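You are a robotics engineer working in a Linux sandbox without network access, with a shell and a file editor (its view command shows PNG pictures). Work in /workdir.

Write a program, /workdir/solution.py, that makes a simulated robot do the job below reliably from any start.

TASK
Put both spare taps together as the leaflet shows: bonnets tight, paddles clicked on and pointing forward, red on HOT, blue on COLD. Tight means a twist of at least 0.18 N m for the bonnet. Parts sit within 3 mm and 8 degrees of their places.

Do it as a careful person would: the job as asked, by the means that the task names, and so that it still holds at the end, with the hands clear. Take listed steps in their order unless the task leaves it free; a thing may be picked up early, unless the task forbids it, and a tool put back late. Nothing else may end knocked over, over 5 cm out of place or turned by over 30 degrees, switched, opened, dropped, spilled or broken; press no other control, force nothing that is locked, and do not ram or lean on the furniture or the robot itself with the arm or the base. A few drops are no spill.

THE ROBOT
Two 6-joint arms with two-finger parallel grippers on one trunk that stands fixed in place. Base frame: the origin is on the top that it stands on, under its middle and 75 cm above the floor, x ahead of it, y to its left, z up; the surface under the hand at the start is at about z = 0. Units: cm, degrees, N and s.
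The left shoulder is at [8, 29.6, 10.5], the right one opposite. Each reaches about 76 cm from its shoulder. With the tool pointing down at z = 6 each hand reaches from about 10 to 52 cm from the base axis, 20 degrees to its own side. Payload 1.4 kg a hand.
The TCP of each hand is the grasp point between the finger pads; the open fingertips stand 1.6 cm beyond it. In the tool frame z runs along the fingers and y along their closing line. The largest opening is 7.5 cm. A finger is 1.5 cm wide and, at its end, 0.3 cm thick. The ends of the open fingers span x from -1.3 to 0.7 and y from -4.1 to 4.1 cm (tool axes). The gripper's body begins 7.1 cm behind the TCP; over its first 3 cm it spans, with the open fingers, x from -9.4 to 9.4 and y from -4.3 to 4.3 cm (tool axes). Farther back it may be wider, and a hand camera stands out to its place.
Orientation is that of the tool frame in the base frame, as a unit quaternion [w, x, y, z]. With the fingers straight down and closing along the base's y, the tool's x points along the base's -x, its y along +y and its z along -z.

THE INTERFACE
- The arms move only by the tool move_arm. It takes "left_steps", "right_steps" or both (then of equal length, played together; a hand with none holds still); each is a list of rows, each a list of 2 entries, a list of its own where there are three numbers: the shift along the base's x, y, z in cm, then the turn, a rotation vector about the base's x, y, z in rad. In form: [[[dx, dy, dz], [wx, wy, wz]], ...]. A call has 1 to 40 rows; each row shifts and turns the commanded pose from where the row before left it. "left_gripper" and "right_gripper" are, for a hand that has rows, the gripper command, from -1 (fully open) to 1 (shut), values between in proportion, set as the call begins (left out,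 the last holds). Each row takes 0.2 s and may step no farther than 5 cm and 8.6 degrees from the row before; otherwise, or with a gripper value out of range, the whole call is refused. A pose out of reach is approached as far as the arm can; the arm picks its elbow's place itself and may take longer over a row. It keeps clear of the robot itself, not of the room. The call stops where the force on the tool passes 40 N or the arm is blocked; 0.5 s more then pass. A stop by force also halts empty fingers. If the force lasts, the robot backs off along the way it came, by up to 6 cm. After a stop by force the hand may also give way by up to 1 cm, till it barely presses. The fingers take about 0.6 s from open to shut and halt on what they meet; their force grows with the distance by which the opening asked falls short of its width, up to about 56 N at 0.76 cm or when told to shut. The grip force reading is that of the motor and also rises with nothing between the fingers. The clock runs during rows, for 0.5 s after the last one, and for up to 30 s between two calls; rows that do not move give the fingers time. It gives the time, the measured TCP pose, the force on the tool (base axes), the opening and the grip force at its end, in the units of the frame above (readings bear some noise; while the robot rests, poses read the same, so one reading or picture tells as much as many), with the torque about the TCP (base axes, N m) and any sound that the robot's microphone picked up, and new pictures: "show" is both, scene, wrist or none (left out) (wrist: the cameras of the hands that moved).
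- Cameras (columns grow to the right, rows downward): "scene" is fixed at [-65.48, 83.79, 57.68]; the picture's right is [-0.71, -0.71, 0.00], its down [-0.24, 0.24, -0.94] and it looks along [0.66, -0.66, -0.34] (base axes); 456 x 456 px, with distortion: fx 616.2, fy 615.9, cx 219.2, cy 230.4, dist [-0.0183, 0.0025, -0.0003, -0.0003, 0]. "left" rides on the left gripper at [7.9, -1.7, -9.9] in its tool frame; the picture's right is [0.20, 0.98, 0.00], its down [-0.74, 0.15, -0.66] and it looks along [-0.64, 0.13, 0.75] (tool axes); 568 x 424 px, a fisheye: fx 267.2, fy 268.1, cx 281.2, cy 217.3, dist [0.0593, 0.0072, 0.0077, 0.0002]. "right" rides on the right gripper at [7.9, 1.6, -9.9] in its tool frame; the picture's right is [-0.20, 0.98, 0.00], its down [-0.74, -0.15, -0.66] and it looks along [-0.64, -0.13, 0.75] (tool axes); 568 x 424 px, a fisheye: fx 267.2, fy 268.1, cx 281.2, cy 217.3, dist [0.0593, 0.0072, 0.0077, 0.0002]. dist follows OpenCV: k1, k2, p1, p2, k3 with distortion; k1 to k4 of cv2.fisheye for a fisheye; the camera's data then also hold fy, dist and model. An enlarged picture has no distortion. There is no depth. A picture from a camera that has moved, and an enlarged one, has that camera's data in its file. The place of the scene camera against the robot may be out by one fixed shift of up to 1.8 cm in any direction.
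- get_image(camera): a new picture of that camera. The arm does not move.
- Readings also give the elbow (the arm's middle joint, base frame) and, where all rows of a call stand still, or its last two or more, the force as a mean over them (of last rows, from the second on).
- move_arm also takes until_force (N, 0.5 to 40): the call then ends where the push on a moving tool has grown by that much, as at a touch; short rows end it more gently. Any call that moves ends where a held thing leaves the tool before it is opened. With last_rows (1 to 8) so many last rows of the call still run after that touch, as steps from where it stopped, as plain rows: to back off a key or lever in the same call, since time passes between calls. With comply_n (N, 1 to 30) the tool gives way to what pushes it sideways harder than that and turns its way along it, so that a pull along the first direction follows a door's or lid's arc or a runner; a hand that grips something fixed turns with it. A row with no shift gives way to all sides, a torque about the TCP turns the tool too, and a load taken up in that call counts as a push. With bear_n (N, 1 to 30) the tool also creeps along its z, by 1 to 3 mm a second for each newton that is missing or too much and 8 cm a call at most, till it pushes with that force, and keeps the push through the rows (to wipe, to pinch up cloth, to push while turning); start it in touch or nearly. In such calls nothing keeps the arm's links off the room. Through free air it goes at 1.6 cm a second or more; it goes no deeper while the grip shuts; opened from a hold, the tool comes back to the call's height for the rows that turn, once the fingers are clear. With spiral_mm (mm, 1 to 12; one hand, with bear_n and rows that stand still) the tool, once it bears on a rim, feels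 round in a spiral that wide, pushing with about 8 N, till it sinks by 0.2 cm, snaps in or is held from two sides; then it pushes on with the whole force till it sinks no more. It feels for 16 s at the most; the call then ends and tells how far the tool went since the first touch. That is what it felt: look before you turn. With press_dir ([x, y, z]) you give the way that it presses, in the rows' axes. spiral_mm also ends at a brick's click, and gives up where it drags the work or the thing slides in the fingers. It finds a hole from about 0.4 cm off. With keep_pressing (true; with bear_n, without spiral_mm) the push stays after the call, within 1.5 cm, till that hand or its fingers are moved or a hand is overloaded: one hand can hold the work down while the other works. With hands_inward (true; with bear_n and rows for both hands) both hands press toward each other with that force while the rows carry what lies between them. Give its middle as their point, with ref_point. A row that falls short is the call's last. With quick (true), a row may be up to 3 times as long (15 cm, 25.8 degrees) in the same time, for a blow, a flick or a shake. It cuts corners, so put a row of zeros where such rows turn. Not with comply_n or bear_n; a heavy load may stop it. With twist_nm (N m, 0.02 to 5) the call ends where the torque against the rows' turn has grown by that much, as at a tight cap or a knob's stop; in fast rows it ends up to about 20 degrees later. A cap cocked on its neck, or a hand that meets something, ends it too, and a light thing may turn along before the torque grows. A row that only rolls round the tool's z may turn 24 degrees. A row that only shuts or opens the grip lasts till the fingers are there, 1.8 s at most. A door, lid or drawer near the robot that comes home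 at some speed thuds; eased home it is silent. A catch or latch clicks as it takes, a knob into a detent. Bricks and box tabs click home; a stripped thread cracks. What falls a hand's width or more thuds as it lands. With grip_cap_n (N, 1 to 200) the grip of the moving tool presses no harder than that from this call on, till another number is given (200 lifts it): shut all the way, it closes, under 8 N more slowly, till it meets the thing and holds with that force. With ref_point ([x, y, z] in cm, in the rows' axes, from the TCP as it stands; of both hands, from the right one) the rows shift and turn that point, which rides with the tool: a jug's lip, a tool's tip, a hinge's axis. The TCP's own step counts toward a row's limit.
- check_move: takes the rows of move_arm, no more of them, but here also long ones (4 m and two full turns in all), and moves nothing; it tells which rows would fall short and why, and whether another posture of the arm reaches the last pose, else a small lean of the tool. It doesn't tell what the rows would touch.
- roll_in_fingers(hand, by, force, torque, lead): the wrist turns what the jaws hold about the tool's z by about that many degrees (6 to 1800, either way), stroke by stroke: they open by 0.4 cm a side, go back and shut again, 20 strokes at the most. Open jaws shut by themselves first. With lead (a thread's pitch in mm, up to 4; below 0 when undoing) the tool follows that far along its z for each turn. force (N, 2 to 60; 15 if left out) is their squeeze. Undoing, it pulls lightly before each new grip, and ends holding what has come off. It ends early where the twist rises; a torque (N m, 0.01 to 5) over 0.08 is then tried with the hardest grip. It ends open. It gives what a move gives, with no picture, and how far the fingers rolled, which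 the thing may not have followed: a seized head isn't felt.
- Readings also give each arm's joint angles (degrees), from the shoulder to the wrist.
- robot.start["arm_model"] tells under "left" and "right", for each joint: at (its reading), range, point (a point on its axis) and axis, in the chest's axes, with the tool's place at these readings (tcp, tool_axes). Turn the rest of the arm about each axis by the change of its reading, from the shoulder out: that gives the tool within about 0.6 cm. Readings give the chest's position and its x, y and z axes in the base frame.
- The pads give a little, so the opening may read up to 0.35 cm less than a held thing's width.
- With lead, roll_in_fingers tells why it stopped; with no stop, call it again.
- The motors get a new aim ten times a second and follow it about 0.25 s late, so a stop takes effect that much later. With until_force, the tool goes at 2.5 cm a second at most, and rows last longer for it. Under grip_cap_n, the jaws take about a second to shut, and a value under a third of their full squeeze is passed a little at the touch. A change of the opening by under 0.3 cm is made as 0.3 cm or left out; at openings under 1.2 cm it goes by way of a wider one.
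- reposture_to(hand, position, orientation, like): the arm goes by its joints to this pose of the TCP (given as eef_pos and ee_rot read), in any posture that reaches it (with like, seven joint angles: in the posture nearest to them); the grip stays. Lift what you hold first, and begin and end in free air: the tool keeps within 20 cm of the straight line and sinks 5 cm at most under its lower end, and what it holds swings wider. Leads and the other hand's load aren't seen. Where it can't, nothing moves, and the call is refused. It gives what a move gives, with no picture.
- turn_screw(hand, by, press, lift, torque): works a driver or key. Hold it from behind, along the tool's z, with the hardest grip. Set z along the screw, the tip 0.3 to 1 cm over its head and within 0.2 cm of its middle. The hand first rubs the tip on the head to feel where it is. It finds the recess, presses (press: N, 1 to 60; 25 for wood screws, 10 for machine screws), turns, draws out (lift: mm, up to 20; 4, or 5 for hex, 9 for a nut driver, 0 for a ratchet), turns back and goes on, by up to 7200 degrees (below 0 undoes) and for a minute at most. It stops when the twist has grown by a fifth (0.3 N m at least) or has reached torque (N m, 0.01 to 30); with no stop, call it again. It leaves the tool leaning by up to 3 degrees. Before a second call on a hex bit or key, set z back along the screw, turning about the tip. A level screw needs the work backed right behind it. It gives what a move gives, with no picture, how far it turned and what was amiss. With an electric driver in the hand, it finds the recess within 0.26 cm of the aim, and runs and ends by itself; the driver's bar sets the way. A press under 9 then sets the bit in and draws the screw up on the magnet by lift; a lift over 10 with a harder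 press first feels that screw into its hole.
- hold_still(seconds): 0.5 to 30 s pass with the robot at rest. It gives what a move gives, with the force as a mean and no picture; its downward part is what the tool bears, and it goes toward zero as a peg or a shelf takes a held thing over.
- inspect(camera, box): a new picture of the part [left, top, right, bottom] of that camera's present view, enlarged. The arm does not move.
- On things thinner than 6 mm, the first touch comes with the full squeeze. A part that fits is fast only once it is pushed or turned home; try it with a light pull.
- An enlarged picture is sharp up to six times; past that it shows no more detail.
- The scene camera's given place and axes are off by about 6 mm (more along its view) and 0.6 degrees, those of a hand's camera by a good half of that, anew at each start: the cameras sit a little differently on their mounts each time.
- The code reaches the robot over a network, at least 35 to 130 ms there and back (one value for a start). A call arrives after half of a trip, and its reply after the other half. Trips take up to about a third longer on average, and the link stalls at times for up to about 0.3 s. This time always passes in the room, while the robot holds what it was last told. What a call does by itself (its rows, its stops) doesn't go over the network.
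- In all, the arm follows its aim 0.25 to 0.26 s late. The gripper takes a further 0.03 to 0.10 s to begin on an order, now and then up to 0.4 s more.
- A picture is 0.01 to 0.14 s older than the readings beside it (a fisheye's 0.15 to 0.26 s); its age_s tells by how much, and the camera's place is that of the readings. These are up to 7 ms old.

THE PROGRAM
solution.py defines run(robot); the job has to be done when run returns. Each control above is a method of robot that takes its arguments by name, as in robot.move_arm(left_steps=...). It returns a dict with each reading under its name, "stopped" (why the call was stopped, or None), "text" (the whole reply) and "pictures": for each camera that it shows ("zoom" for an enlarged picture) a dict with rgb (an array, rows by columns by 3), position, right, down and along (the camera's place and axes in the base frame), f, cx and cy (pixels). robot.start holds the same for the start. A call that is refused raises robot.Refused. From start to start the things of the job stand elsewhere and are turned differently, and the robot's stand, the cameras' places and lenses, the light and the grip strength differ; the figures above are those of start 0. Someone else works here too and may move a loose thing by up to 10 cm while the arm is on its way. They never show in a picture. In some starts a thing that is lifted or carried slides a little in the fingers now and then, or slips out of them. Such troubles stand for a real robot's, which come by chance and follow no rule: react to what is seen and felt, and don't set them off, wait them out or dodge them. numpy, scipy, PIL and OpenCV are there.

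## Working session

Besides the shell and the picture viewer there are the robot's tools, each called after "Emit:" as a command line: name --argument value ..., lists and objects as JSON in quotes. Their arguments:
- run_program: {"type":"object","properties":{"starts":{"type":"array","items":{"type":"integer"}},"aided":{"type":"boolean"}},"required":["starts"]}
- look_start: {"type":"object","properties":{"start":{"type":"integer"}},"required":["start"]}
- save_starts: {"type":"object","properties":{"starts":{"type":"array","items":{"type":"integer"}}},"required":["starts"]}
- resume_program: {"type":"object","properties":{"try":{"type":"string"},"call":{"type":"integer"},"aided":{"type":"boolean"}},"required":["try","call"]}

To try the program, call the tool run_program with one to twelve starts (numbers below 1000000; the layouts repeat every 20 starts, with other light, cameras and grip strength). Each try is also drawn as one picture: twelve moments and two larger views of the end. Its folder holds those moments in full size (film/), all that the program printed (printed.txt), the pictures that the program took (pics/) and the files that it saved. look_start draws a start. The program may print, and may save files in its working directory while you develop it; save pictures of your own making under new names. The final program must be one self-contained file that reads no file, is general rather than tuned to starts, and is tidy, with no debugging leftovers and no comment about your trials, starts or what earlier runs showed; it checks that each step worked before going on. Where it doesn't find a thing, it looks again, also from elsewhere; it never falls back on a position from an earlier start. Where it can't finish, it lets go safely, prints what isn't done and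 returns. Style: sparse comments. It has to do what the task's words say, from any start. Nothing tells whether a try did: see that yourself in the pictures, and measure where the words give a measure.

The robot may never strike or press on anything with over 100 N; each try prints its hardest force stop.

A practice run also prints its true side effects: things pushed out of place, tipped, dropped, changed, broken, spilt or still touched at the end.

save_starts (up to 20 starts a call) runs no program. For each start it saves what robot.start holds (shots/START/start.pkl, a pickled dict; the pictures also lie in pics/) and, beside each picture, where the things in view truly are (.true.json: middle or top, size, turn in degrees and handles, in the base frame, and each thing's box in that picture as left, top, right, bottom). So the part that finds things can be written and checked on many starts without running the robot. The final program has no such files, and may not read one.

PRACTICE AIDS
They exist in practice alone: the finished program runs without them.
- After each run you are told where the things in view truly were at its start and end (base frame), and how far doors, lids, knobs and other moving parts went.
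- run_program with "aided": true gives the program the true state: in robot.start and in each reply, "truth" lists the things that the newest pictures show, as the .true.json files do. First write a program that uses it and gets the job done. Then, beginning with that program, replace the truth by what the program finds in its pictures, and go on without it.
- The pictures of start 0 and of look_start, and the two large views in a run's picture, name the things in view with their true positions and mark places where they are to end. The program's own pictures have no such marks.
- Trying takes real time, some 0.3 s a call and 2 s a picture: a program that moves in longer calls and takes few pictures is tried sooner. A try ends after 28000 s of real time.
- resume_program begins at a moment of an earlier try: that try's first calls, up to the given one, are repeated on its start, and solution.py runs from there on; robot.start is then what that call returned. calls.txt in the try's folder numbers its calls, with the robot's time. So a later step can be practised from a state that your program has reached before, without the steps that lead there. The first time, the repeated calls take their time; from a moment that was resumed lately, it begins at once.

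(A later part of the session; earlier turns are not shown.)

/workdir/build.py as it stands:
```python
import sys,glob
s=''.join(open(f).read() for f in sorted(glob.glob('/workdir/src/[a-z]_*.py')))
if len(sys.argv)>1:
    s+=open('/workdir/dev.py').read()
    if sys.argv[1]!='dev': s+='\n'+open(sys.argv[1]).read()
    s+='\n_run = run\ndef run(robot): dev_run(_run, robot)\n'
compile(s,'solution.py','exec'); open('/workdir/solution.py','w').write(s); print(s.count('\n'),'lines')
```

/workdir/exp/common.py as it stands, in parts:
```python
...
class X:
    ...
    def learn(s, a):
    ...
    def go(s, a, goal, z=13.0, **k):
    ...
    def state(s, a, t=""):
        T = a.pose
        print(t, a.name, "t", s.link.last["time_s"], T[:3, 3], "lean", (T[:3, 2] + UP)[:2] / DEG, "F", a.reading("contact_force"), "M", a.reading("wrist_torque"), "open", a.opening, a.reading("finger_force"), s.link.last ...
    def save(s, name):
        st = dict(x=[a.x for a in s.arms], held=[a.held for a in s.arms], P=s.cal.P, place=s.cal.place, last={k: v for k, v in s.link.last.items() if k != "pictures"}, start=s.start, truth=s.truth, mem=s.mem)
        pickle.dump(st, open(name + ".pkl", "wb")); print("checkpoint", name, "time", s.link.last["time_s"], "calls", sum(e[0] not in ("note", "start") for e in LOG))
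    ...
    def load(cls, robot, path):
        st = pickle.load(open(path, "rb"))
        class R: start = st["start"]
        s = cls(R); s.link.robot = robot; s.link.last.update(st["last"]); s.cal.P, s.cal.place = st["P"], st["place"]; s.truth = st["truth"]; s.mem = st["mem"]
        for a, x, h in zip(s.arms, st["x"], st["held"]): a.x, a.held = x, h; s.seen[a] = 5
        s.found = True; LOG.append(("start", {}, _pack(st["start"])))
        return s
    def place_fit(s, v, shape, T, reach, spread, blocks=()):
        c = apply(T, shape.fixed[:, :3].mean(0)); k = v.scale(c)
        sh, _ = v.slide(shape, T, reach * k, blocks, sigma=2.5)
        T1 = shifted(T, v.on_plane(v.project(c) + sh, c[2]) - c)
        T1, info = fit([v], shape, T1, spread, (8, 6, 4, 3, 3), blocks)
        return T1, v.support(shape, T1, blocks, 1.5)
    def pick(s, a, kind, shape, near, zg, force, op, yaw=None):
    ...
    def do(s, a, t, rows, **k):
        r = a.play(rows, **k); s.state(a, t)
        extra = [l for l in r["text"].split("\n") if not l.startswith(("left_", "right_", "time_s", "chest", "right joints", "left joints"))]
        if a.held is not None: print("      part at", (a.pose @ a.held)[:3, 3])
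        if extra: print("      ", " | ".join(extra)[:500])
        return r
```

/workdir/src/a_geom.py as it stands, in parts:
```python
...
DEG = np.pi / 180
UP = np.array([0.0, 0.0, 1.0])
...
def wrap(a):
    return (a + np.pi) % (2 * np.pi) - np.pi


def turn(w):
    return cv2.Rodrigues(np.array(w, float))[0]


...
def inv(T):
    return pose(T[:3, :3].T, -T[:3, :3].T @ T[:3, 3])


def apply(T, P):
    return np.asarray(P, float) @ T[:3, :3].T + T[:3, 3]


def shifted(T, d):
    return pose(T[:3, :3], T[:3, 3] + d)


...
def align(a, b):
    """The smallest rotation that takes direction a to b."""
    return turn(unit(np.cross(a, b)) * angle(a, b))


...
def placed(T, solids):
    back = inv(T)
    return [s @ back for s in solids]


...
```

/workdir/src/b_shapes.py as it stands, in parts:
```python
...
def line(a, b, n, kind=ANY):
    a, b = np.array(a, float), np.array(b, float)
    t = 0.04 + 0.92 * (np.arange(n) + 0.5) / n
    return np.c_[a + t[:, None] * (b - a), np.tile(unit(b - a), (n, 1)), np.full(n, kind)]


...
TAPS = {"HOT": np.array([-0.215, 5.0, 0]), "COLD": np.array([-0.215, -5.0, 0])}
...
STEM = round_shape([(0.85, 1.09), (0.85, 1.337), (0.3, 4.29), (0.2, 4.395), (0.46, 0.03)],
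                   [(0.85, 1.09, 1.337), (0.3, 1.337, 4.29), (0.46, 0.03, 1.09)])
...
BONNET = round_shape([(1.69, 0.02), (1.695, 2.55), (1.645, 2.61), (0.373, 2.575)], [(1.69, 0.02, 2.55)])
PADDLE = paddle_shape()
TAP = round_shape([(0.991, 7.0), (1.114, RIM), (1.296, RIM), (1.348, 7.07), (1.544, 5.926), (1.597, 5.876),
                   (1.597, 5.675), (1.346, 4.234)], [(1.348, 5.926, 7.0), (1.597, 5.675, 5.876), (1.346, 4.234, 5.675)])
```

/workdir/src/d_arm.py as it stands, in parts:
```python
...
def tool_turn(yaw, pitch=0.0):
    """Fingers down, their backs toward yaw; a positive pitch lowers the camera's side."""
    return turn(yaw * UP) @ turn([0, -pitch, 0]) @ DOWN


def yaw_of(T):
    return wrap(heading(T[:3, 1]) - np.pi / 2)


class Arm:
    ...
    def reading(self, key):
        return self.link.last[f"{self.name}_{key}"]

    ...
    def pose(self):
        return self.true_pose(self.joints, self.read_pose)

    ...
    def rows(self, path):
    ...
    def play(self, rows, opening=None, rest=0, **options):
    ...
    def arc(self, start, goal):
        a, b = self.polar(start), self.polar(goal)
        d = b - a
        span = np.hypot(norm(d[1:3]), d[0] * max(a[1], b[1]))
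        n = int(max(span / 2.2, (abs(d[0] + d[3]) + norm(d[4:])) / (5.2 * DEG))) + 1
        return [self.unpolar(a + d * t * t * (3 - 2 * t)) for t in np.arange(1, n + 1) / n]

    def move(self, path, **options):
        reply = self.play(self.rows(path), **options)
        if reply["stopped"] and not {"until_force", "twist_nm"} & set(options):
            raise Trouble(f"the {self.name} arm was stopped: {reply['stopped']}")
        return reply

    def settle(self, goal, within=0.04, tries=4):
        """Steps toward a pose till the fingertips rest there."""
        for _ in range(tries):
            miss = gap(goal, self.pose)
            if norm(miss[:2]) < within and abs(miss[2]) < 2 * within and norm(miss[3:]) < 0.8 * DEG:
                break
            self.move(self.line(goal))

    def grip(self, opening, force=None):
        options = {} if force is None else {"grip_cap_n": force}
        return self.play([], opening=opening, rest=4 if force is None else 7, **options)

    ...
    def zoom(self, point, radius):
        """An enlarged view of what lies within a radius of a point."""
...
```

View /workdir/v/a.png

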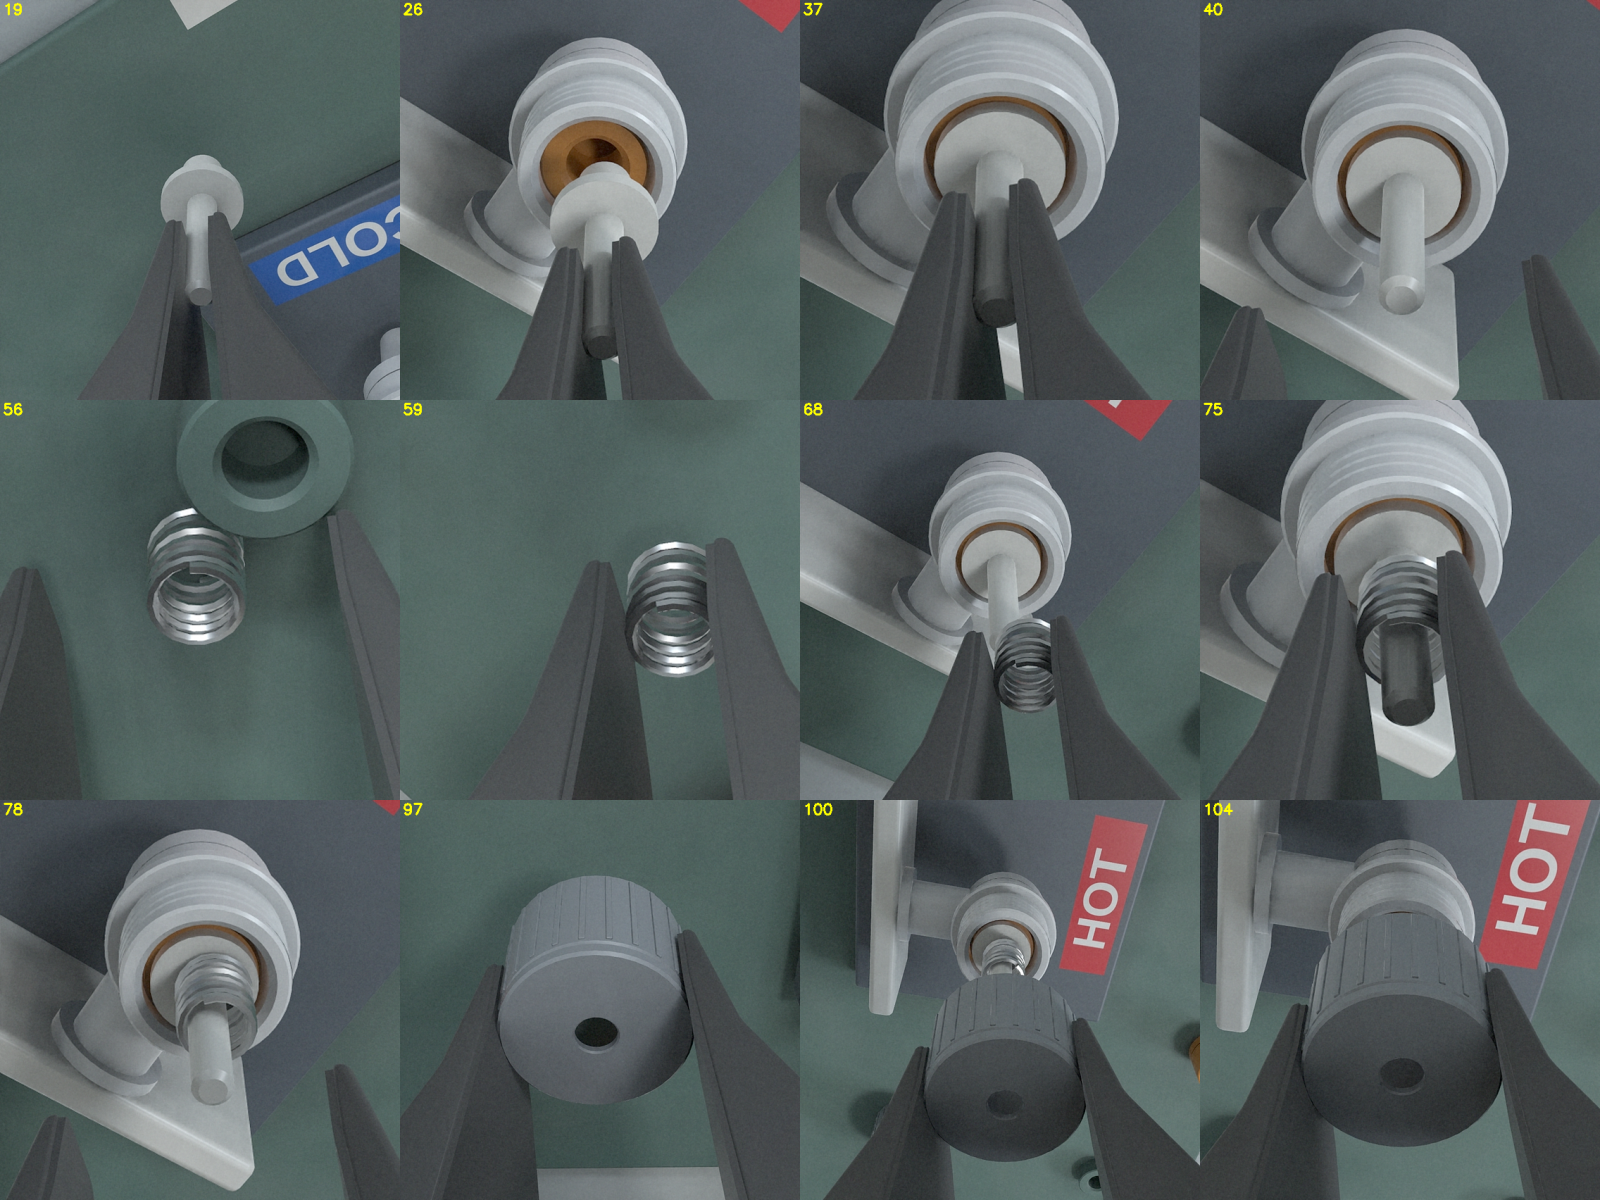

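```bash
cd /workdir; cat > exp/e5_.py <<'EOF'
def run(robot):
    x = X.load(robot, "/workdir/runs/011_start24/bonnet.pkl"); a = x.arms[1]; tap = x.mem["tap"]
    def spin(T, ang, dz=0, n=None):
        n = n or int(abs(ang) / (7 * DEG)) + 1
        return [shifted(tap @ pose(turn(-ang * t * UP)) @ inv(tap) @ T, dz * t * UP) for t in np.arange(1, n + 1) / n]
    def look():
        v = a.zoom(apply(tap, (0, 0, 7.8)), 2.8)
        T, s = x.place_fit(v, BONNET, pose(p=(a.pose @ held)[:3, 3]), 0.5, [.3, .3, .3, .03, .03, 1e-3]); t, s2 = x.place_fit(v, TAP, tap, 0.3, [.5, .5, 0.1, .004, .004, 1e-3], placed(T, BONNET.solids))
        print("   seen", T[:3, 3] - t[:3, 3], T[:2, 2] / DEG, round(s, 2), round(s2, 2))
    held = a.held.copy()
    x.do(a, "back", a.rows(spin(a.pose, -45 * DEG)))
    x.do(a, "down", a.rows(a.line(shifted(a.pose, -0.6 * UP))), until_force=4)
    x.do(a, "down", a.rows(a.line(shifted(a.pose, -2.0 * UP))), until_force=4); look()
    x.do(a, "bear", [], rest=6, bear_n=6); look()
    for stroke in range(2):
        for k in range(5):
            r = x.do(a, "turn", a.rows(spin(a.pose, 42 * DEG)), bear_n=6, twist_nm=0.25)
            if r["stopped"]: break
        look()
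        if r["stopped"]: break
        x.do(a, "open", [], opening=4.4, rest=3); look()
        x.do(a, "back", a.rows(spin(a.pose, -210 * DEG))); a.grip(0, 25); x.state(a, "grip")
    x.save("turned")
EOF
cat exp/common.py exp/e5_.py > exp/cur.py; python3 build.py exp/cur.py
```

```text
881 lines
```

Emit:
resume_program --try "011_start24" --call 154 --aided true

```text
start 24: the program ran to its end; ended at 206 s after 26 calls; force stops 0; side effects: taps bonnet cold is still touched; picture: runs/012_start24/film.png
truly, at the start (base frame, cm): seal cup middle [18.0, 3.0, 1.5], turned 77.0 degrees; valve stem middle [18.3, 25.9, 2.2], turned 88.0 degrees; spring middle [16.9, 14.2, 1.2], turned -64.0 degrees; seal cup middle [25.9, -23.4, 1.5], turned 179.0 degrees; valve stem middle [19.3, -14.5, 2.7], turned 178.0 degrees; spring middle [22.0, -29.0, 1.2], turned -23.0 degrees; bonnet middle [30.9, 9.9, 1.8], turned -85.0 degrees; red paddle middle [32.0, -32.1, 1.3], turned -175.0 degrees; bonnet middle [30.0, -23.0, 1.8], turned -90.0 degrees; blue paddle middle [29.7, 21.7, 1.2], turned -113.0 degrees; leaflet middle [55.6, -30.6, 13.3], turned -99.0 degrees; blue cold water paddle middle [45.0, 24.8, 20.0], turned to -0.0 degrees (shut 0.0, open 20.0); drip tray grille middle [48.2, 30.2, 2.8], turned -92.0 degrees; drip tray middle [48.2, 30.2, 1.9], turned -92.0 degrees; tap holder middle [28.5, -8.0, 3.8], turned -90.0 degrees; tap kit board middle [28.5, -8.0, 0.7], turned -90.0 degrees
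truly, at the end (base frame, cm): seal cup middle [18.0, 3.0, 1.5], turned 77.0 degrees; valve stem middle [18.3, 25.9, 2.2], turned 88.0 degrees; spring middle [16.9, 14.2, 1.2], turned -64.0 degrees; seal cup middle [28.3, -3.0, 5.7], turned -106.0 degrees; valve stem middle [28.3, -3.0, 7.7], turned -118.0 degrees; bonnet middle [30.9, 9.9, 1.8], turned -85.0 degrees; red paddle middle [32.0, -32.1, 1.3], turned -175.0 degrees; bonnet middle [28.3, -3.0, 7.8], turned 6.0 degrees; blue paddle middle [29.7, 21.7, 1.1], turned -113.0 degrees; tap holder middle [28.5, -8.0, 3.8], turned -90.0 degrees; tap kit board middle [28.5, -8.0, 0.7], turned -90.0 degrees; blue cold water paddle middle [45.0, 24.8, 20.0], turned to -0.0 degrees (shut 0.0, open 20.0); drip tray grille middle [48.2, 30.2, 2.8], turned -92.0 degrees; drip tray middle [48.2, 30.2, 1.9], turned -92.0 degrees; grey and yellow cloth middle [57.3, 2.3, 1.1], its own corners [[49.1, 9.0, 0.3], [44.2, 9.5, 0.3], [55.0, 12.8, 0.3], [48.2, 5.5, 0.8]], 32% lying open; water dispenser middle [59.0, 29.7, 19.3], turned -92.0 degrees
truly, parts that move: blue cold water paddle turns from 0 (shut) to 20 (open) degrees: -0 at the start, -0 to -0 on the way, -0 at the end; red hot water paddle turns from 0 (shut) to 20 (open) degrees: -0 at the start, -0 to -0 on the way, -0 at the end
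      part at [28.646 -2.741  6.737]
turn right t 169.5 [28.682 -2.698  8.99 ] lean [-0.614 -0.14 ] F [0.3, 2.1, 9.1] M [-0.14, -0.24, 0.06] open 3.26 23.4 None
      part at [28.648 -2.719  6.706]
turn right t 171.5 [28.662 -2.748  8.947] lean [-0.623  0.327] F [2.0, 1.8, 6.9] M [-0.24, -0.01, 0.02] open 3.24 23.1 None
      part at [28.618 -2.74   6.662]
turn right t 173.5 [28.546 -2.766  8.9  ] lean [-0.577  1.054] F [0.5, 0.7, 5.3] M [-0.34, 0.11, 0.06] open 3.24 23.2 None
      part at [28.506 -2.715  6.616]
   seen [ 0.063 -0.037  6.607] [0.034 0.301] 0.79 0.89
open right t 175.2 [28.534 -2.786  8.836] lean [-0.779  0.907] F [-0.4, -0.4, 0.8] M [0.02, -0.01, 0.01] open 4.44 0.1 None
      part at [28.486 -2.742  6.552]
   seen [ 0.031 -0.017  6.657] [0.394 0.378] 0.78 0.88
back right t 182.3 [28.441 -2.706  8.559] lean [ 0.352 -0.237] F [0.4, 1.1, 0.1] M [-0.03, 0.03, -0.03] open 4.44 0.2 None
      part at [28.474 -2.715  6.274]
grip right t 184.9 [28.432 -2.721  8.574] lean [ 0.47  -0.267] F [0.8, 0.8, 0.0] M [-0.17, 0.02, -0.04] open 3.24 21.4 None
turn right t 186.9 [28.602 -2.691  8.46 ] lean [ 0.56  -1.002] F [-0.4, 0.9, 5.3] M [-0.02, 0.1, 0.02] open 3.24 21.6 None
      part at [28.639 -2.743  6.176]
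turn right t 188.9 [28.654 -2.646  8.413] lean [-0.124 -0.687] F [-0.9, -0.5, 4.8] M [-0.01, -0.01, 0.06] open 3.24 22.1 None
      part at [28.652 -2.692  6.128]
turn right t 190.9 [28.676 -2.646  8.378] lean [-0.44  -0.335] F [1.1, 1.8, 8.1] M [-0.09, -0.03, 0.05] open 3.24 21.6 None
      part at [28.648 -2.676  6.094]
turn right t 192.9 [28.683 -2.722  8.338] lean [-0.613  0.448] F [1.2, -0.9, 4.9] M [-0.11, -0.03, 0.09] open 3.24 21.2 None
      part at [28.64  -2.709  6.054]
turn right t 194.9 [28.564 -2.764  8.29 ] lean [-0.808  0.931] F [0.1, 0.5, 6.5] M [-0.04, -0.2, 0.03] open 3.24 21.9 None
      part at [28.515 -2.718  6.007]
   seen [ 0.195 -0.207  6.288] [-1.209  1.184] 0.55 0.87
open right t 196.6 [28.498 -2.886  8.088] lean [-0.945  0.62 ] F [0.6, 0.2, 0.4] M [-0.01, -0.02, -0.01] open 4.44 0.1 None
      part at [28.443 -2.853  5.805]
   seen [ 0.151 -0.671  5.855] [0.323 1.971] 0.36 0.56
back right t 203.9 [28.562 -2.379  7.978] lean [ 0.479 -0.277] F [0.7, 1.1, 1.1] M [-0.01, 0.02, -0.02] open 4.44 0.1 None
      part at [28.6   -2.39   5.694]
grip right t 206.4 [28.434 -2.71   8.074] lean [ 0.083 -0.878] F [0.8, -0.1, 0.9] M [0.03, -0.03, -0.03] open 3.24 21.4 None
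checkpoint turned time 206.4 calls 26
real 170 cpu 2 calls 27
```

```bash
cd /workdir; cut -c1-260 runs/012_start24/printed.txt | head -42
```

```text
back right t 158.9 [28.573 -2.642 10.669] lean [ 0.307 -0.381] F [2.3, 0.9, 0.5] M [0.0, 0.0, -0.01] open 3.28 25.2 None
      part at [28.605 -2.657  8.385]
down right t 159.7 [28.619 -2.671 10.161] lean [ 0.305 -0.371] F [-0.9, 0.4, -0.5] M [0.0, 0.04, -0.03] open 3.28 24.1 None
      part at [28.65  -2.685  7.877]
down right t 161.1 [28.568 -2.718  9.229] lean [ 0.427 -0.387] F [-0.3, 0.1, -1.0] M [-0.02, -0.01, 0.0] open 3.28 24.6 stopped in row 2 (right hand): the force on the tool changed by as much as was asked; the commanded pose now lies on the row's line, as far 
      part at [28.604 -2.732  6.945]
       stopped in row 2 (right hand): the force on the tool changed by as much as was asked; the commanded pose now lies on the row's line, as far along as the tool got
   seen [ 0.044 -0.015  6.827] [ 0.508 -0.454] 0.65 0.73
bear right t 163.2 [28.653 -2.785  9.05 ] lean [ 0.757 -0.462] F [-0.3, -0.8, 5.2] M [-0.03, 0.09, -0.02] open 3.28 24.2 None
      part at [28.703 -2.803  6.766]
   seen [0.053 0.022 6.754] [ 0.403 -0.398] 0.65 0.69
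turn right t 165.5 [28.656 -2.759  9.041] lean [ 0.423 -0.782] F [-0.9, 0.3, 4.6] M [-0.08, -0.05, 0.03] open 3.26 24.1 None
      part at [28.687 -2.802  6.756]
turn right t 167.5 [28.643 -2.704  9.021] lean [-0.007 -0.462] F [2.0, 3.2, 9.2] M [-0.08, 0.32, 0.04] open 3.26 23.7 None
      part at [28.646 -2.741  6.737]
turn right t 169.5 [28.682 -2.698  8.99 ] lean [-0.614 -0.14 ] F [0.3, 2.1, 9.1] M [-0.14, -0.24, 0.06] open 3.26 23.4 None
      part at [28.648 -2.719  6.706]
turn right t 171.5 [28.662 -2.748  8.947] lean [-0.623  0.327] F [2.0, 1.8, 6.9] M [-0.24, -0.01, 0.02] open 3.24 23.1 None
      part at [28.618 -2.74   6.662]
turn right t 173.5 [28.546 -2.766  8.9  ] lean [-0.577  1.054] F [0.5, 0.7, 5.3] M [-0.34, 0.11, 0.06] open 3.24 23.2 None
      part at [28.506 -2.715  6.616]
   seen [ 0.063 -0.037  6.607] [0.034 0.301] 0.79 0.89
open right t 175.2 [28.534 -2.786  8.836] lean [-0.779  0.907] F [-0.4, -0.4, 0.8] M [0.02, -0.01, 0.01] open 4.44 0.1 None
      part at [28.486 -2.742  6.552]
   seen [ 0.031 -0.017  6.657] [0.394 0.378] 0.78 0.88
back right t 182.3 [28.441 -2.706  8.559] lean [ 0.352 -0.237] F [0.4, 1.1, 0.1] M [-0.03, 0.03, -0.03] open 4.44 0.2 None
      part at [28.474 -2.715  6.274]
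grip right t 184.9 [28.432 -2.721  8.574] lean [ 0.47  -0.267] F [0.8, 0.8, 0.0] M [-0.17, 0.02, -0.04] open 3.24 21.4 None
turn right t 186.9 [28.602 -2.691  8.46 ] lean [ 0.56  -1.002] F [-0.4, 0.9, 5.3] M [-0.02, 0.1, 0.02] open 3.24 21.6 None
      part at [28.639 -2.743  6.176]
turn right t 188.9 [28.654 -2.646  8.413] lean [-0.124 -0.687] F [-0.9, -0.5, 4.8] M [-0.01, -0.01, 0.06] open 3.24 22.1 None
      part at [28.652 -2.692  6.128]
turn right t 190.9 [28.676 -2.646  8.378] lean [-0.44  -0.335] F [1.1, 1.8, 8.1] M [-0.09, -0.03, 0.05] open 3.24 21.6 None
      part at [28.648 -2.676  6.094]
turn right t 192.9 [28.683 -2.722  8.338] lean [-0.613  0.448] F [1.2, -0.9, 4.9] M [-0.11, -0.03, 0.09] open 3.24 21.2 None
      part at [28.64  -2.709  6.054]
turn right t 194.9 [28.564 -2.764  8.29 ] lean [-0.808  0.931] F [0.1, 0.5, 6.5] M [-0.04, -0.2, 0.03] open 3.24 21.9 None
      part at [28.515 -2.718  6.007]
   seen [ 0.195 -0.207  6.288] [-1.209  1.184] 0.55 0.87
open right t 196.6 [28.498 -2.886  8.088] lean [-0.945  0.62 ] F [0.6, 0.2, 0.4] M [-0.01, -0.02, -0.01] open 4.44 0.1 None
      part at [28.443 -2.853  5.805]
   seen [ 0.151 -0.671  5.855] [0.323 1.971] 0.36 0.56
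```

```bash
cd /workdir; cat > exp/e6_.py <<'EOF'
def run(robot):
    x = X.load(robot, "/workdir/runs/012_start24/turned.pkl"); a = x.arms[1]; tap = x.mem["tap"]; a.held = None
    def spin(T, ang, dz=0, n=None):
        n = n or int(abs(ang) / (7 * DEG)) + 1
        return [shifted(tap @ pose(turn(-ang * t * UP)) @ inv(tap) @ T, dz * t * UP) for t in np.arange(1, n + 1) / n]
    def centred(z): return pose(tool_turn(yaw_of(a.pose)), (*tap[:2, 3] + [0.05, 0], z))
    def look(z):
        v = a.zoom(apply(tap, (0, 0, 7.6)), 2.8)
        T, s = x.place_fit(v, BONNET, shifted(tap, z * UP), 0.5, [.3, .3, .3, .03, .03, 1e-3]); t, s2 = x.place_fit(v, TAP, tap, 0.3, [.5, .5, 0.1, .004, .004, 1e-3], placed(T, BONNET.solids))
        print("   seen", T[:3, 3] - t[:3, 3], T[:2, 2] / DEG, round(s, 2), round(s2, 2))
    x.do(a, "open", [], opening=4.4, rest=3); a.settle(centred(8.9)); a.settle(centred(8.9)); look(6.4); a.grip(0, 25)
    for stroke in range(6):
        y0 = yaw_of(a.pose)
        r = x.do(a, "turn", a.rows(spin(a.pose, 210 * DEG, -0.17)), twist_nm=0.15); print("   turned", wrap(y0 - yaw_of(a.pose) - np.pi) / DEG + 180)
        if r["stopped"]: break
        x.do(a, "open", [], opening=4.4, rest=3)
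        a.play(a.rows(spin(centred(8.9), -210 * DEG))); a.settle(centred(8.9)); look(6.2 - .17 * stroke); a.grip(0, 25)
    x.save("snug")
    for k in range(14):
        r = x.do(a, "more", a.rows(spin(a.pose, 5 * DEG)), rest=2); print("   yaw", yaw_of(a.pose) / DEG, "truth", [t["yaw"] for t in r["truth"] if t["name"] == "bonnet"])
    look(5.9)
EOF
cat exp/common.py exp/e6_.py > exp/cur.py; python3 build.py exp/cur.py; tail -1 runs/012_start24/calls.txt
```

```text
879 lines
180 206.4 s move_arm
```

Emit:
resume_program --try "012_start24" --call 180 --aided true

```text
start 24: the program ran to its end; ended at 297 s after 49 calls; force stops 0; side effects: taps bonnet cold is still touched; picture: runs/013_start24/film.png
truly, at the start (base frame, cm): seal cup middle [18.0, 3.0, 1.5], turned 77.0 degrees; valve stem middle [18.3, 25.9, 2.2], turned 88.0 degrees; spring middle [16.9, 14.2, 1.2], turned -64.0 degrees; seal cup middle [25.9, -23.4, 1.5], turned 179.0 degrees; valve stem middle [19.3, -14.5, 2.7], turned 178.0 degrees; spring middle [22.0, -29.0, 1.2], turned -23.0 degrees; bonnet middle [30.9, 9.9, 1.8], turned -85.0 degrees; red paddle middle [32.0, -32.1, 1.3], turned -175.0 degrees; bonnet middle [30.0, -23.0, 1.8], turned -90.0 degrees; blue paddle middle [29.7, 21.7, 1.2], turned -113.0 degrees; leaflet middle [55.6, -30.6, 13.3], turned -99.0 degrees; blue cold water paddle middle [45.0, 24.8, 20.0], turned to -0.0 degrees (shut 0.0, open 20.0); drip tray grille middle [48.2, 30.2, 2.8], turned -92.0 degrees; drip tray middle [48.2, 30.2, 1.9], turned -92.0 degrees; tap holder middle [28.5, -8.0, 3.8], turned -90.0 degrees; tap kit board middle [28.5, -8.0, 0.7], turned -90.0 degrees
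truly, at the end (base frame, cm): seal cup middle [18.0, 3.0, 1.5], turned 77.0 degrees; valve stem middle [18.3, 25.9, 2.2], turned 88.0 degrees; spring middle [16.9, 14.2, 1.2], turned -64.0 degrees; valve stem middle [28.3, -3.0, 7.7], turned -122.0 degrees; spring middle [28.3, -2.9, 7.6], turned 50.0 degrees; bonnet middle [30.9, 9.9, 1.8], turned -85.0 degrees; red paddle middle [32.0, -32.1, 1.3], turned -175.0 degrees; bonnet middle [28.3, -3.0, 7.3], turned -20.0 degrees; blue paddle middle [29.7, 21.7, 1.1], turned -113.0 degrees; tap holder middle [28.5, -8.0, 3.8], turned -90.0 degrees; tap kit board middle [28.5, -8.0, 0.7], turned -90.0 degrees; blue cold water paddle middle [45.0, 24.8, 20.0], turned to -0.0 degrees (shut 0.0, open 20.0); red hot water paddle middle [45.4, 35.1, 20.0], turned to -0.0 degrees (shut 0.0, open 20.0); drip tray grille middle [48.2, 30.2, 2.8], turned -92.0 degrees; drip tray middle [48.2, 30.2, 1.9], turned -92.0 degrees; grey and yellow cloth middle [57.3, 2.3, 1.1], its own corners [[49.1, 9.0, 0.3], [44.2, 9.5, 0.3], [55.0, 12.8, 0.3], [48.2, 5.5, 0.8]], 32% lying open
truly, parts that move: blue cold water paddle turns from 0 (shut) to 20 (open) degrees: -0 at the start, -0 to -0 on the way, -0 at the end; red hot water paddle turns from 0 (shut) to 20 (open) degrees: -0 at the start, -0 to -0 on the way, -0 at the end
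69760212139354
checkpoint snug time 279.9 calls 34
more right t 281.1 [28.644 -2.802  8.89 ] lean [-0.402 -1.102] F [0.0, -1.3, 0.2] M [-0.02, 0.03, 0.15] open 3.26 23.8 None
   yaw 92.30823272658886 truth [-85.0, 35.0]
more right t 282.2 [28.652 -2.792  8.89 ] lean [-0.589 -1.212] F [-1.4, -2.0, -0.4] M [0.02, -0.06, 0.26] open 3.26 23.9 None
   yaw 88.41763575062402 truth [-85.0, 31.0]
more right t 283.4 [28.653 -2.805  8.858] lean [-0.62  -0.936] F [-1.4, -0.5, -0.1] M [-0.09, -0.04, 0.08] open 3.26 24.0 None
   yaw 81.93495213485876 truth [-85.0, 24.0]
more right t 284.6 [28.656 -2.799  8.867] lean [-0.771 -0.868] F [0.2, 1.5, 1.9] M [-0.18, -0.17, 0.03] open 3.26 23.6 None
   yaw 76.72696399521763 truth [-85.0, 19.0]
more right t 285.8 [28.66  -2.79   8.871] lean [-0.971 -1.1  ] F [-1.8, -1.6, 0.0] M [-0.09, -0.16, 0.23] open 3.26 23.6 None
   yaw 72.399543878623 truth [-85.0, 15.0]
more right t 287.1 [28.611 -2.807  8.84 ] lean [-0.981 -0.781] F [0.0, -0.6, 1.5] M [0.0, 0.0, 0.03] open 3.28 24.6 None
   yaw 66.89937514886462 truth [-85.0, 11.0]
more right t 288.2 [28.617 -2.815  8.855] lean [-1.136 -0.829] F [0.3, -0.1, 0.3] M [0.11, 0.04, 0.13] open 3.28 23.5 None
   yaw 61.39994021107755 truth [-85.0, 6.0]
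more right t 289.4 [28.578 -2.835  8.823] lean [-1.002 -0.443] F [-1.8, -0.6, 1.1] M [0.01, -0.16, 0.06] open 3.26 24.3 None
   yaw 56.36839792170933 truth [-85.0, 1.0]
more right t 290.6 [28.548 -2.786  8.844] lean [-1.004 -0.528] F [2.1, 1.6, 4.0] M [-0.11, 0.05, 0.06] open 3.26 24.3 None
   yaw 51.76255100623437 truth [-85.0, -4.0]
more right t 291.8 [28.602 -2.833  8.861] lean [-1.252 -0.42 ] F [-1.4, -1.6, -0.2] M [-0.22, -0.12, 0.36] open 3.28 24.9 None
   yaw 48.16926215990095 truth [-85.0, -7.0]
more right t 293.0 [28.599 -2.818  8.88 ] lean [-1.458 -0.308] F [-1.0, -1.3, 0.7] M [0.05, 0.0, 0.4] open 3.3 26.2 None
   yaw 43.69674380973134 truth [-85.0, -7.0]
more right t 294.2 [28.54  -2.757  8.862] lean [-1.301 -0.341] F [0.5, -2.3, -0.3] M [0.26, 0.08, 0.11] open 3.32 27.3 None
   yaw 36.96363867151046 truth [-85.0, -12.0]
more right t 295.4 [28.55  -2.766  8.847] lean [-1.302 -0.394] F [0.8, -0.7, -0.5] M [0.21, 0.03, 0.05] open 3.32 27.2 None
   yaw 31.685308030156783 truth [-85.0, -16.0]
more right t 296.6 [28.563 -2.762  8.837] lean [-1.291 -0.08 ] F [0.8, -1.0, -0.3] M [0.2, 0.02, 0.21] open 3.32 27.4 None
   yaw 27.17939291485745 truth [-85.0, -20.0]
   seen [ 0.042 -0.016  6.021] [-0.04  -0.108] 0.79 0.83
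real 281 cpu 2 calls 50
```

```bash
cd /workdir; cut -c1-200 runs/013_start24/printed.txt | head -26
```

```text
open right t 208.0 [28.546 -2.506  8.061] lean [ 0.434 -0.377] F [0.7, 0.8, 0.2] M [-0.04, 0.01, -0.03] open 4.44 0.1 None
   seen [ 0.018 -0.03   6.514] [ 0.834 -0.23 ] 0.63 0.66
turn right t 224.1 [28.685 -2.874  8.676] lean [ 0.009 -0.047] F [0.4, -0.1, 1.4] M [-0.11, 0.02, 0.03] open 3.24 22.6 None
   turned 209.58540326024618
open right t 225.5 [28.664 -2.888  8.672] lean [-0.192  0.067] F [-0.6, -0.7, -0.1] M [0.03, -0.01, 0.01] open 4.44 0.0 None
   seen [ 0.01  -0.019  6.358] [ 0.574 -0.136] 0.68 0.6
turn right t 243.1 [28.636 -2.76   8.858] lean [-1.041 -0.002] F [1.6, -0.3, 0.7] M [0.09, -0.13, 0.06] open 3.26 22.7 None
   turned 209.4627958391146
open right t 244.4 [28.684 -2.654  8.893] lean [-0.824  0.138] F [0.9, -1.2, -0.5] M [-0.03, -0.01, 0.02] open 4.36 0.1 None
   seen [ 0.015 -0.025  6.191] [ 0.537 -0.089] 0.66 0.59
turn right t 264.4 [28.536 -2.684  8.758] lean [-0.636 -0.1  ] F [1.5, 0.6, 5.1] M [-0.24, 0.14, -0.02] open 3.26 22.9 None
   turned 209.42396625966262
open right t 265.8 [28.647 -2.587  8.755] lean [-0.42   0.038] F [0.8, 0.5, 0.5] M [-0.01, -0.01, 0.01] open 4.36 0.1 None
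   seen [ 0.329 -0.111  6.053] [ 0.586 -0.19 ] 0.66 0.46
turn right t 279.9 [28.616 -2.758  8.901] lean [-0.452 -1.232] F [0.2, 2.6, 2.8] M [-0.17, -0.04, -0.05] open 3.26 23.9 stopped in row 10 (right hand): the torque grew by the amount asked; the command
       stopped in row 10 (right hand): the torque grew by the amount asked; the commanded pose is now the measured one
   turned 58.869760212139354
checkpoint snug time 279.9 calls 34
more right t 281.1 [28.644 -2.802  8.89 ] lean [-0.402 -1.102] F [0.0, -1.3, 0.2] M [-0.02, 0.03, 0.15] open 3.26 23.8 None
   yaw 92.30823272658886 truth [-85.0, 35.0]
more right t 282.2 [28.652 -2.792  8.89 ] lean [-0.589 -1.212] F [-1.4, -2.0, -0.4] M [0.02, -0.06, 0.26] open 3.26 23.9 None
   yaw 88.41763575062402 truth [-85.0, 31.0]
more right t 283.4 [28.653 -2.805  8.858] lean [-0.62  -0.936] F [-1.4, -0.5, -0.1] M [-0.09, -0.04, 0.08] open 3.26 24.0 None
   yaw 81.93495213485876 truth [-85.0, 24.0]
more right t 284.6 [28.656 -2.799  8.867] lean [-0.771 -0.868] F [0.2, 1.5, 1.9] M [-0.18, -0.17, 0.03] open 3.26 23.6 None
   yaw 76.72696399521763 truth [-85.0, 19.0]
```

```bash
cd /workdir; cat > exp/e7_.py <<'EOF'
def run(robot):
    x = X.load(robot, "/workdir/runs/013_start24/snug.pkl"); a = x.arms[1]; tap = x.mem["tap"]; a.held = None
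    def spin(T, ang, dz=0, n=None):
        n = n or int(abs(ang) / (7 * DEG)) + 1
        return [shifted(tap @ pose(turn(-ang * t * UP)) @ inv(tap) @ T, dz * t * UP) for t in np.arange(1, n + 1) / n]
    def centred(z, yaw): return pose(tool_turn(yaw), (*tap[:2, 3] + [0.05, 0], z))
    def by(r): return [t["yaw"] for t in r["truth"] if t["name"] == "bonnet" and t["centre"][2] > 5]
    for t in (0.15, 0.2, 0.25, 0.3, 0.4, 0.5, 0.65, 0.8, 1.0, 1.3):
        a.play([], opening=4.4, rest=3); a.play(a.rows(a.arc(a.pose, centred(8.7, 100 * DEG)))); a.settle(centred(8.7, 100 * DEG)); r = a.grip(0, 60); b0 = by(r)
        y0 = yaw_of(a.pose); m0 = a.reading("wrist_torque")[2]
        r = a.play(a.rows(spin(a.pose, 100 * DEG, n=36)), twist_nm=t)
        print(t, "turned", round((y0 - yaw_of(a.pose)) / DEG, 1), b0, by(r), m0, a.reading("wrist_torque"), a.opening, a.reading("finger_force"), (r["stopped"] or "")[:18], r.get("sound"), [k for k in r if "left" not in k and "right" not in k])
EOF
cat exp/common.py exp/e7_.py > exp/cur.py; python3 build.py exp/cur.py
```

```text
870 lines
```

Emit:
resume_program --try "013_start24" --call 214 --aided true

```text
start 24: the program ran to its end; ended at 380 s after 74 calls; force stops 0; side effects: taps bonnet cold is still touched; picture: runs/014_start24/film.png
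truly, at the start (base frame, cm): seal cup middle [18.0, 3.0, 1.5], turned 77.0 degrees; valve stem middle [18.3, 25.9, 2.2], turned 88.0 degrees; spring middle [16.9, 14.2, 1.2], turned -64.0 degrees; seal cup middle [25.9, -23.4, 1.5], turned 179.0 degrees; valve stem middle [19.3, -14.5, 2.7], turned 178.0 degrees; spring middle [22.0, -29.0, 1.2], turned -23.0 degrees; bonnet middle [30.9, 9.9, 1.8], turned -85.0 degrees; red paddle middle [32.0, -32.1, 1.3], turned -175.0 degrees; bonnet middle [30.0, -23.0, 1.8], turned -90.0 degrees; blue paddle middle [29.7, 21.7, 1.2], turned -113.0 degrees; leaflet middle [55.6, -30.6, 13.3], turned -99.0 degrees; blue cold water paddle middle [45.0, 24.8, 20.0], turned to -0.0 degrees (shut 0.0, open 20.0); drip tray grille middle [48.2, 30.2, 2.8], turned -92.0 degrees; drip tray middle [48.2, 30.2, 1.9], turned -92.0 degrees; tap holder middle [28.5, -8.0, 3.8], turned -90.0 degrees; tap kit board middle [28.5, -8.0, 0.7], turned -90.0 degrees
truly, at the end (base frame, cm): seal cup middle [18.0, 3.0, 1.5], turned 77.0 degrees; valve stem middle [18.3, 25.9, 2.2], turned 88.0 degrees; spring middle [16.9, 14.2, 1.2], turned -64.0 degrees; valve stem middle [28.5, -3.0, 7.7], turned -123.0 degrees; bonnet middle [30.9, 9.9, 1.8], turned -85.0 degrees; bonnet middle [28.4, -3.0, 7.3], turned -32.0 degrees; blue paddle middle [29.6, 21.7, 1.1], turned -113.0 degrees; tap holder middle [28.5, -8.0, 3.8], turned -91.0 degrees; tap kit board middle [28.5, -8.0, 0.7], turned -90.0 degrees; blue cold water paddle middle [45.0, 24.8, 20.0], turned to -0.0 degrees (shut 0.0, open 20.0); red hot water paddle middle [45.4, 35.1, 20.0], turned to -0.0 degrees (shut 0.0, open 20.0); drip tray grille middle [48.2, 30.2, 2.8], turned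 -92.0 degrees; drip tray middle [48.2, 30.2, 1.9], turned -92.0 degrees; grey and yellow cloth middle [57.3, 2.3, 1.1], its own corners [[49.1, 9.0, 0.3], [44.2, 9.5, 0.3], [55.0, 12.8, 0.3], [48.2, 5.5, 0.8]], 32% lying open; water dispenser middle [59.0, 29.7, 19.3], turned -92.0 degrees; leaflet middle [55.6, -30.6, 13.3], turned -99.0 degrees
truly, parts that move: blue cold water paddle turns from 0 (shut) to 20 (open) degrees: -0 at the start, -0 to -0 on the way, -0 at the end; red hot water paddle turns from 0 (shut) to 20 (open) degrees: -0 at the start, -0 to -0 on the way, -0 at the end
0.15 turned 6.9 [38.0] [32.0] -0.05 [0.14, -0.24, -0.03] 3.22 59.3 stopped in row 5 ( None ['stopped', 'text', 'time_s', 'chest position', 'chest axes', 'truth', 'pictures']
0.2 turned 5.4 [32.0] [27.0] -0.03 [0.13, -0.44, 0.0] 3.28 60.3 stopped in row 3 ( None ['stopped', 'text', 'time_s', 'chest position', 'chest axes', 'truth', 'pictures']
0.25 turned 0.4 [27.0] [28.0] 0.02 [-0.19, -0.11, -0.03] 3.28 60.1 stopped in row 3 ( None ['stopped', 'text', 'time_s', 'chest position', 'chest axes', 'truth', 'pictures']
0.3 turned 3.0 [28.0] [25.0] -0.03 [0.19, -0.49, 0.01] 3.28 59.4 stopped in row 4 ( None ['stopped', 'text', 'time_s', 'chest position', 'chest axes', 'truth', 'pictures']
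0.4 turned 0.6 [25.0] [25.0] -0.03 [-0.03, -0.23, -0.02] 3.28 60.1 stopped in row 3 ( None ['stopped', 'text', 'time_s', 'chest position', 'chest axes', 'truth', 'pictures']
0.5 turned 1.0 [25.0] [24.0] -0.03 [0.0, -0.26, 0.0] 3.28 60.3 stopped in row 3 ( None ['stopped', 'text', 'time_s', 'chest position', 'chest axes', 'truth', 'pictures']
0.65 turned 2.5 [24.0] [22.0] -0.02 [0.06, -0.24, -0.05] 3.28 60.1 stopped in row 4 ( None ['stopped', 'text', 'time_s', 'chest position', 'chest axes', 'truth', 'pictures']
0.8 turned 18.7 [22.0] [5.0] 0.01 [-0.11, -0.27, -0.01] 3.28 59.8 stopped in row 10  None ['stopped', 'text', 'time_s', 'chest position', 'chest axes', 'truth', 'pictures']
1.0 turned 51.2 [5.0] [-38.0] -0.06 [-0.16, -0.13, 0.04] 3.22 60.3 stopped in row 22  None ['stopped', 'text', 'time_s', 'chest position', 'chest axes', 'truth', 'pictures']
1.3 turned 60.7 [-38.0] [-32.0] 0.05 [0.01, 0.01, 0.01] 0.0 46.2 stopped in row 23  None ['stopped', 'text', 'time_s', 'chest position', 'chest axes', 'truth', 'pictures']
real 283 cpu 2 calls 75
```

```bash
cd /workdir; cat > exp/e8_.py <<'EOF'
def run(robot):
    x = X.load(robot, "/workdir/runs/013_start24/snug.pkl"); a = x.arms[1]; tap = x.mem["tap"]; a.held = None
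    def spin(T, ang, dz=0, n=None):
        n = n or int(abs(ang) / (7 * DEG)) + 1
        return [shifted(tap @ pose(turn(-ang * t * UP)) @ inv(tap) @ T, dz * t * UP) for t in np.arange(1, n + 1) / n]
    def th(r, n): return [(t["centre"], t["yaw"], t["tilt"]) for t in r["truth"] if t["name"] == n and t["centre"][2] > 5]
    for k in range(2):
        y0 = yaw_of(a.pose); r = a.play(a.rows(spin(a.pose, 40 * DEG, n=16)), twist_nm=0.45); print("turned", (y0 - yaw_of(a.pose)) / DEG, th(r, "bonnet"), r["stopped"])
    a.grip(5); a.move(a.line(shifted(a.pose, 4 * UP))); a.zoom(apply(tap, (0, 0, 8)), 2.8)
    x.pick(a, "red paddle", PADDLE, (32, -32), 1.85, 50, 3.6)
    R = tool_turn(0); R = align(R @ a.held[:3, 2], UP) @ R
    def at(tap, d): return pose(R, tap[:3, 3] + d - R @ a.held[:3, 3])
    x.go(a, at(tap, (1.0, 3.2, 11.0)), z=14); x.learn(a); tap = x.cal.holder @ pose(p=TAPS["HOT"])
    v = a.zoom(apply(tap, (0, 0, 8.3)), 2.8); blocks = placed(a.pose @ a.held, PADDLE.solids)
    B, s = x.place_fit(v, BONNET, shifted(tap, 6.02 * UP), 0.5, [.5, .5, .1, .004, .004, 1e-3], blocks); print("bonnet", B[:3, 3], s)
    S, s = x.place_fit(v, STEM, shifted(B, -0.5 * UP), 0.1, [.1, .1, .1, .004, .004, 1e-3], blocks + placed(B, BONNET.solids)); print("stem", S[:3, 3], s)
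    tap = shifted(B, -6.02 * UP); x.mem["tap"] = tap
    a.move(a.line(at(tap, (0, 0, 10.4)))); a.settle(at(tap, (0, 0, 10.3))); a.look(); x.save("paddle")
    for k in range(10):
        r = x.do(a, "down", [[[0, 0, -0.25], [0, 0, 0]]], rest=2); print(th(r, "red paddle"))
        if a.reading("contact_force")[2] > 28: break
    for k in range(4):
        r = x.do(a, "up", [[[0, 0, 0.3], [0, 0, 0]]], rest=2); print(th(r, "red paddle"), th(r, "valve stem"))
    a.grip(4); a.move(a.line(shifted(a.pose, 3 * UP))); a.zoom(apply(tap, (-1.5, 0, 9)), 4)
    x.go(a, pose(tool_turn(80 * DEG, 30 * DEG), apply(tap, (0, 1, 13)))); a.zoom(apply(tap, (-1, 0, 8.5)), 3.5)
EOF
cat exp/common.py exp/e8_.py > exp/cur.py; python3 build.py exp/cur.py
```

```text
883 lines
```

Emit:
resume_program --try "013_start24" --call 214 --aided true

```text
start 24: the program ran to its end; ended at 345 s after 51 calls; force stops 0; side effects: none; picture: runs/015_start24/film.png
truly, at the start (base frame, cm): seal cup middle [18.0, 3.0, 1.5], turned 77.0 degrees; valve stem middle [18.3, 25.9, 2.2], turned 88.0 degrees; spring middle [16.9, 14.2, 1.2], turned -64.0 degrees; seal cup middle [25.9, -23.4, 1.5], turned 179.0 degrees; valve stem middle [19.3, -14.5, 2.7], turned 178.0 degrees; spring middle [22.0, -29.0, 1.2], turned -23.0 degrees; bonnet middle [30.9, 9.9, 1.8], turned -85.0 degrees; red paddle middle [32.0, -32.1, 1.3], turned -175.0 degrees; bonnet middle [30.0, -23.0, 1.8], turned -90.0 degrees; blue paddle middle [29.7, 21.7, 1.2], turned -113.0 degrees; leaflet middle [55.6, -30.6, 13.3], turned -99.0 degrees; blue cold water paddle middle [45.0, 24.8, 20.0], turned to -0.0 degrees (shut 0.0, open 20.0); drip tray grille middle [48.2, 30.2, 2.8], turned -92.0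 degrees; drip tray middle [48.2, 30.2, 1.9], turned -92.0 degrees; tap holder middle [28.5, -8.0, 3.8], turned -90.0 degrees; tap kit board middle [28.5, -8.0, 0.7], turned -90.0 degrees
truly, at the end (base frame, cm): seal cup middle [18.0, 3.0, 1.5], turned 77.0 degrees; valve stem middle [18.3, 25.9, 2.2], turned 88.0 degrees; spring middle [16.9, 14.2, 1.2], turned -64.0 degrees; bonnet middle [30.9, 9.9, 1.8], turned -85.0 degrees; red paddle middle [26.3, -2.9, 9.5], turned -91.0 degrees; bonnet middle [28.3, -3.0, 7.3], turned 23.0 degrees; blue paddle middle [29.7, 21.7, 1.1], turned -113.0 degrees; tap holder middle [28.5, -8.0, 3.8], turned -90.0 degrees; tap kit board middle [28.5, -8.0, 0.7], turned -90.0 degrees; blue cold water paddle middle [45.0, 24.8, 20.0], turned to -0.0 degrees (shut 0.0, open 20.0); drip tray grille middle [48.2, 30.2, 2.8], turned -92.0 degrees; drip tray middle [48.2, 30.2, 1.9], turned -92.0 degrees; grey and yellow cloth middle [57.3, 2.3, 1.1], its own corners [[49.1, 9.0, 0.3], [44.2, 9.5, 0.3], [55.0, 12.8, 0.3], [48.2, 5.5, 0.8]], 32% lying open; water dispenser middle [59.0, 29.7, 19.3], turned -92.0 degrees; leaflet middle [55.6, -30.6, 13.3], turned -99.0 degrees
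truly, parts that move: blue cold water paddle turns from 0 (shut) to 20 (open) degrees: -0 at the start, -0 to -0 on the way, -0 at the end
 -90.0, 1)]
down right t 324.2 [28.817 -2.617 11.488] lean [-1.188  0.58 ] F [0.7, 1.7, 0.8] M [-0.04, 0.0, -0.01] open 1.68 41.9 None
      part at [28.649 -2.617  9.829]
[([26.2, -2.9, 10.6], -90.0, 0)]
down right t 325.5 [28.843 -2.631 11.127] lean [-0.961  0.695] F [0.2, 0.1, -0.2] M [0.01, 0.01, -0.01] open 1.68 42.5 None
      part at [28.682 -2.628  9.467]
[([26.2, -2.9, 10.2], -90.0, 1)]
down right t 326.7 [28.855 -2.585 10.964] lean [-0.954  0.689] F [-0.3, -2.2, 0.4] M [0.01, -0.01, 0.01] open 1.68 42.1 None
      part at [28.694 -2.583  9.304]
[([26.3, -2.9, 10.1], -90.0, 1)]
down right t 327.9 [28.784 -2.595 10.679] lean [-1.068  0.579] F [0.4, 0.3, 0.4] M [0.01, -0.02, 0.03] open 1.68 42.1 None
      part at [28.619 -2.595  9.02 ]
[([26.2, -2.9, 9.8], -90.0, 1)]
down right t 329.1 [28.823 -2.607 10.528] lean [-1.067  0.578] F [0.3, -0.4, 0.6] M [0.0, 0.04, 0.03] open 1.68 42.0 None
      part at [28.658 -2.608  8.869]
[([26.2, -2.9, 9.6], -90.0, 1)]
down right t 330.2 [28.811 -2.639 10.437] lean [-1.063  0.693] F [1.5, 0.5, 7.1] M [-0.12, 0.0, 0.01] open 1.68 42.1 None
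      part at [28.647 -2.636  8.778]
[([26.2, -2.9, 9.6], -91.0, 1)]
down right t 331.4 [28.776 -2.624 10.369] lean [-1.173  1.163] F [2.1, 0.4, 11.3] M [-0.1, 0.03, 0.01] open 1.68 42.3 None
      part at [28.608 -2.607  8.71 ]
[([26.2, -2.9, 9.6], -91.0, 1)]
down right t 332.6 [28.757 -2.621 10.233] lean [-1.289  1.052] F [1.5, 0.5, 13.1] M [-0.2, 0.0, -0.02] open 1.68 42.2 None
      part at [28.586 -2.607  8.575]
       heard: snap
[([26.2, -3.0, 9.5], -91.0, 1)]
up right t 333.8 [28.783 -2.632 10.299] lean [-1.289  1.169] F [1.9, 0.9, 7.0] M [-0.29, 0.04, -0.02] open 1.68 42.4 None
      part at [28.611 -2.614  8.641]
[([26.2, -3.0, 9.5], -91.0, 1)] [([28.3, -3.0, 7.7], -120.0, 0)]
up right t 335.0 [28.777 -2.612 10.341] lean [-1.29   1.052] F [-2.2, -0.9, -0.4] M [-0.01, 0.02, -0.04] open 1.68 42.1 None
      part at [28.606 -2.598  8.683]
[([26.2, -3.0, 9.5], -91.0, 1)] [([28.3, -3.0, 7.7], -120.0, 0)]
up right t 336.2 [28.76  -2.652 10.428] lean [-1.174  0.93 ] F [-1.2, -0.6, -6.6] M [-0.21, 0.12, -0.04] open 1.68 42.5 None
      part at [28.592 -2.642  8.769]
[([26.2, -3.0, 9.5], -91.0, 0)] [([28.3, -3.0, 7.7], -120.0, 0)]
up right t 337.4 [28.815 -2.625 10.479] lean [-1.297  0.352] F [-2.1, -1.7, -11.9] M [0.11, 0.08, -0.09] open 1.68 42.2 None
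      part at [28.643 -2.631  8.82 ]
[([26.3, -2.9, 9.5], -91.0, 0)] [([28.3, -3.0, 7.7], -120.0, 0)]
real 178 cpu 3 calls 53
```

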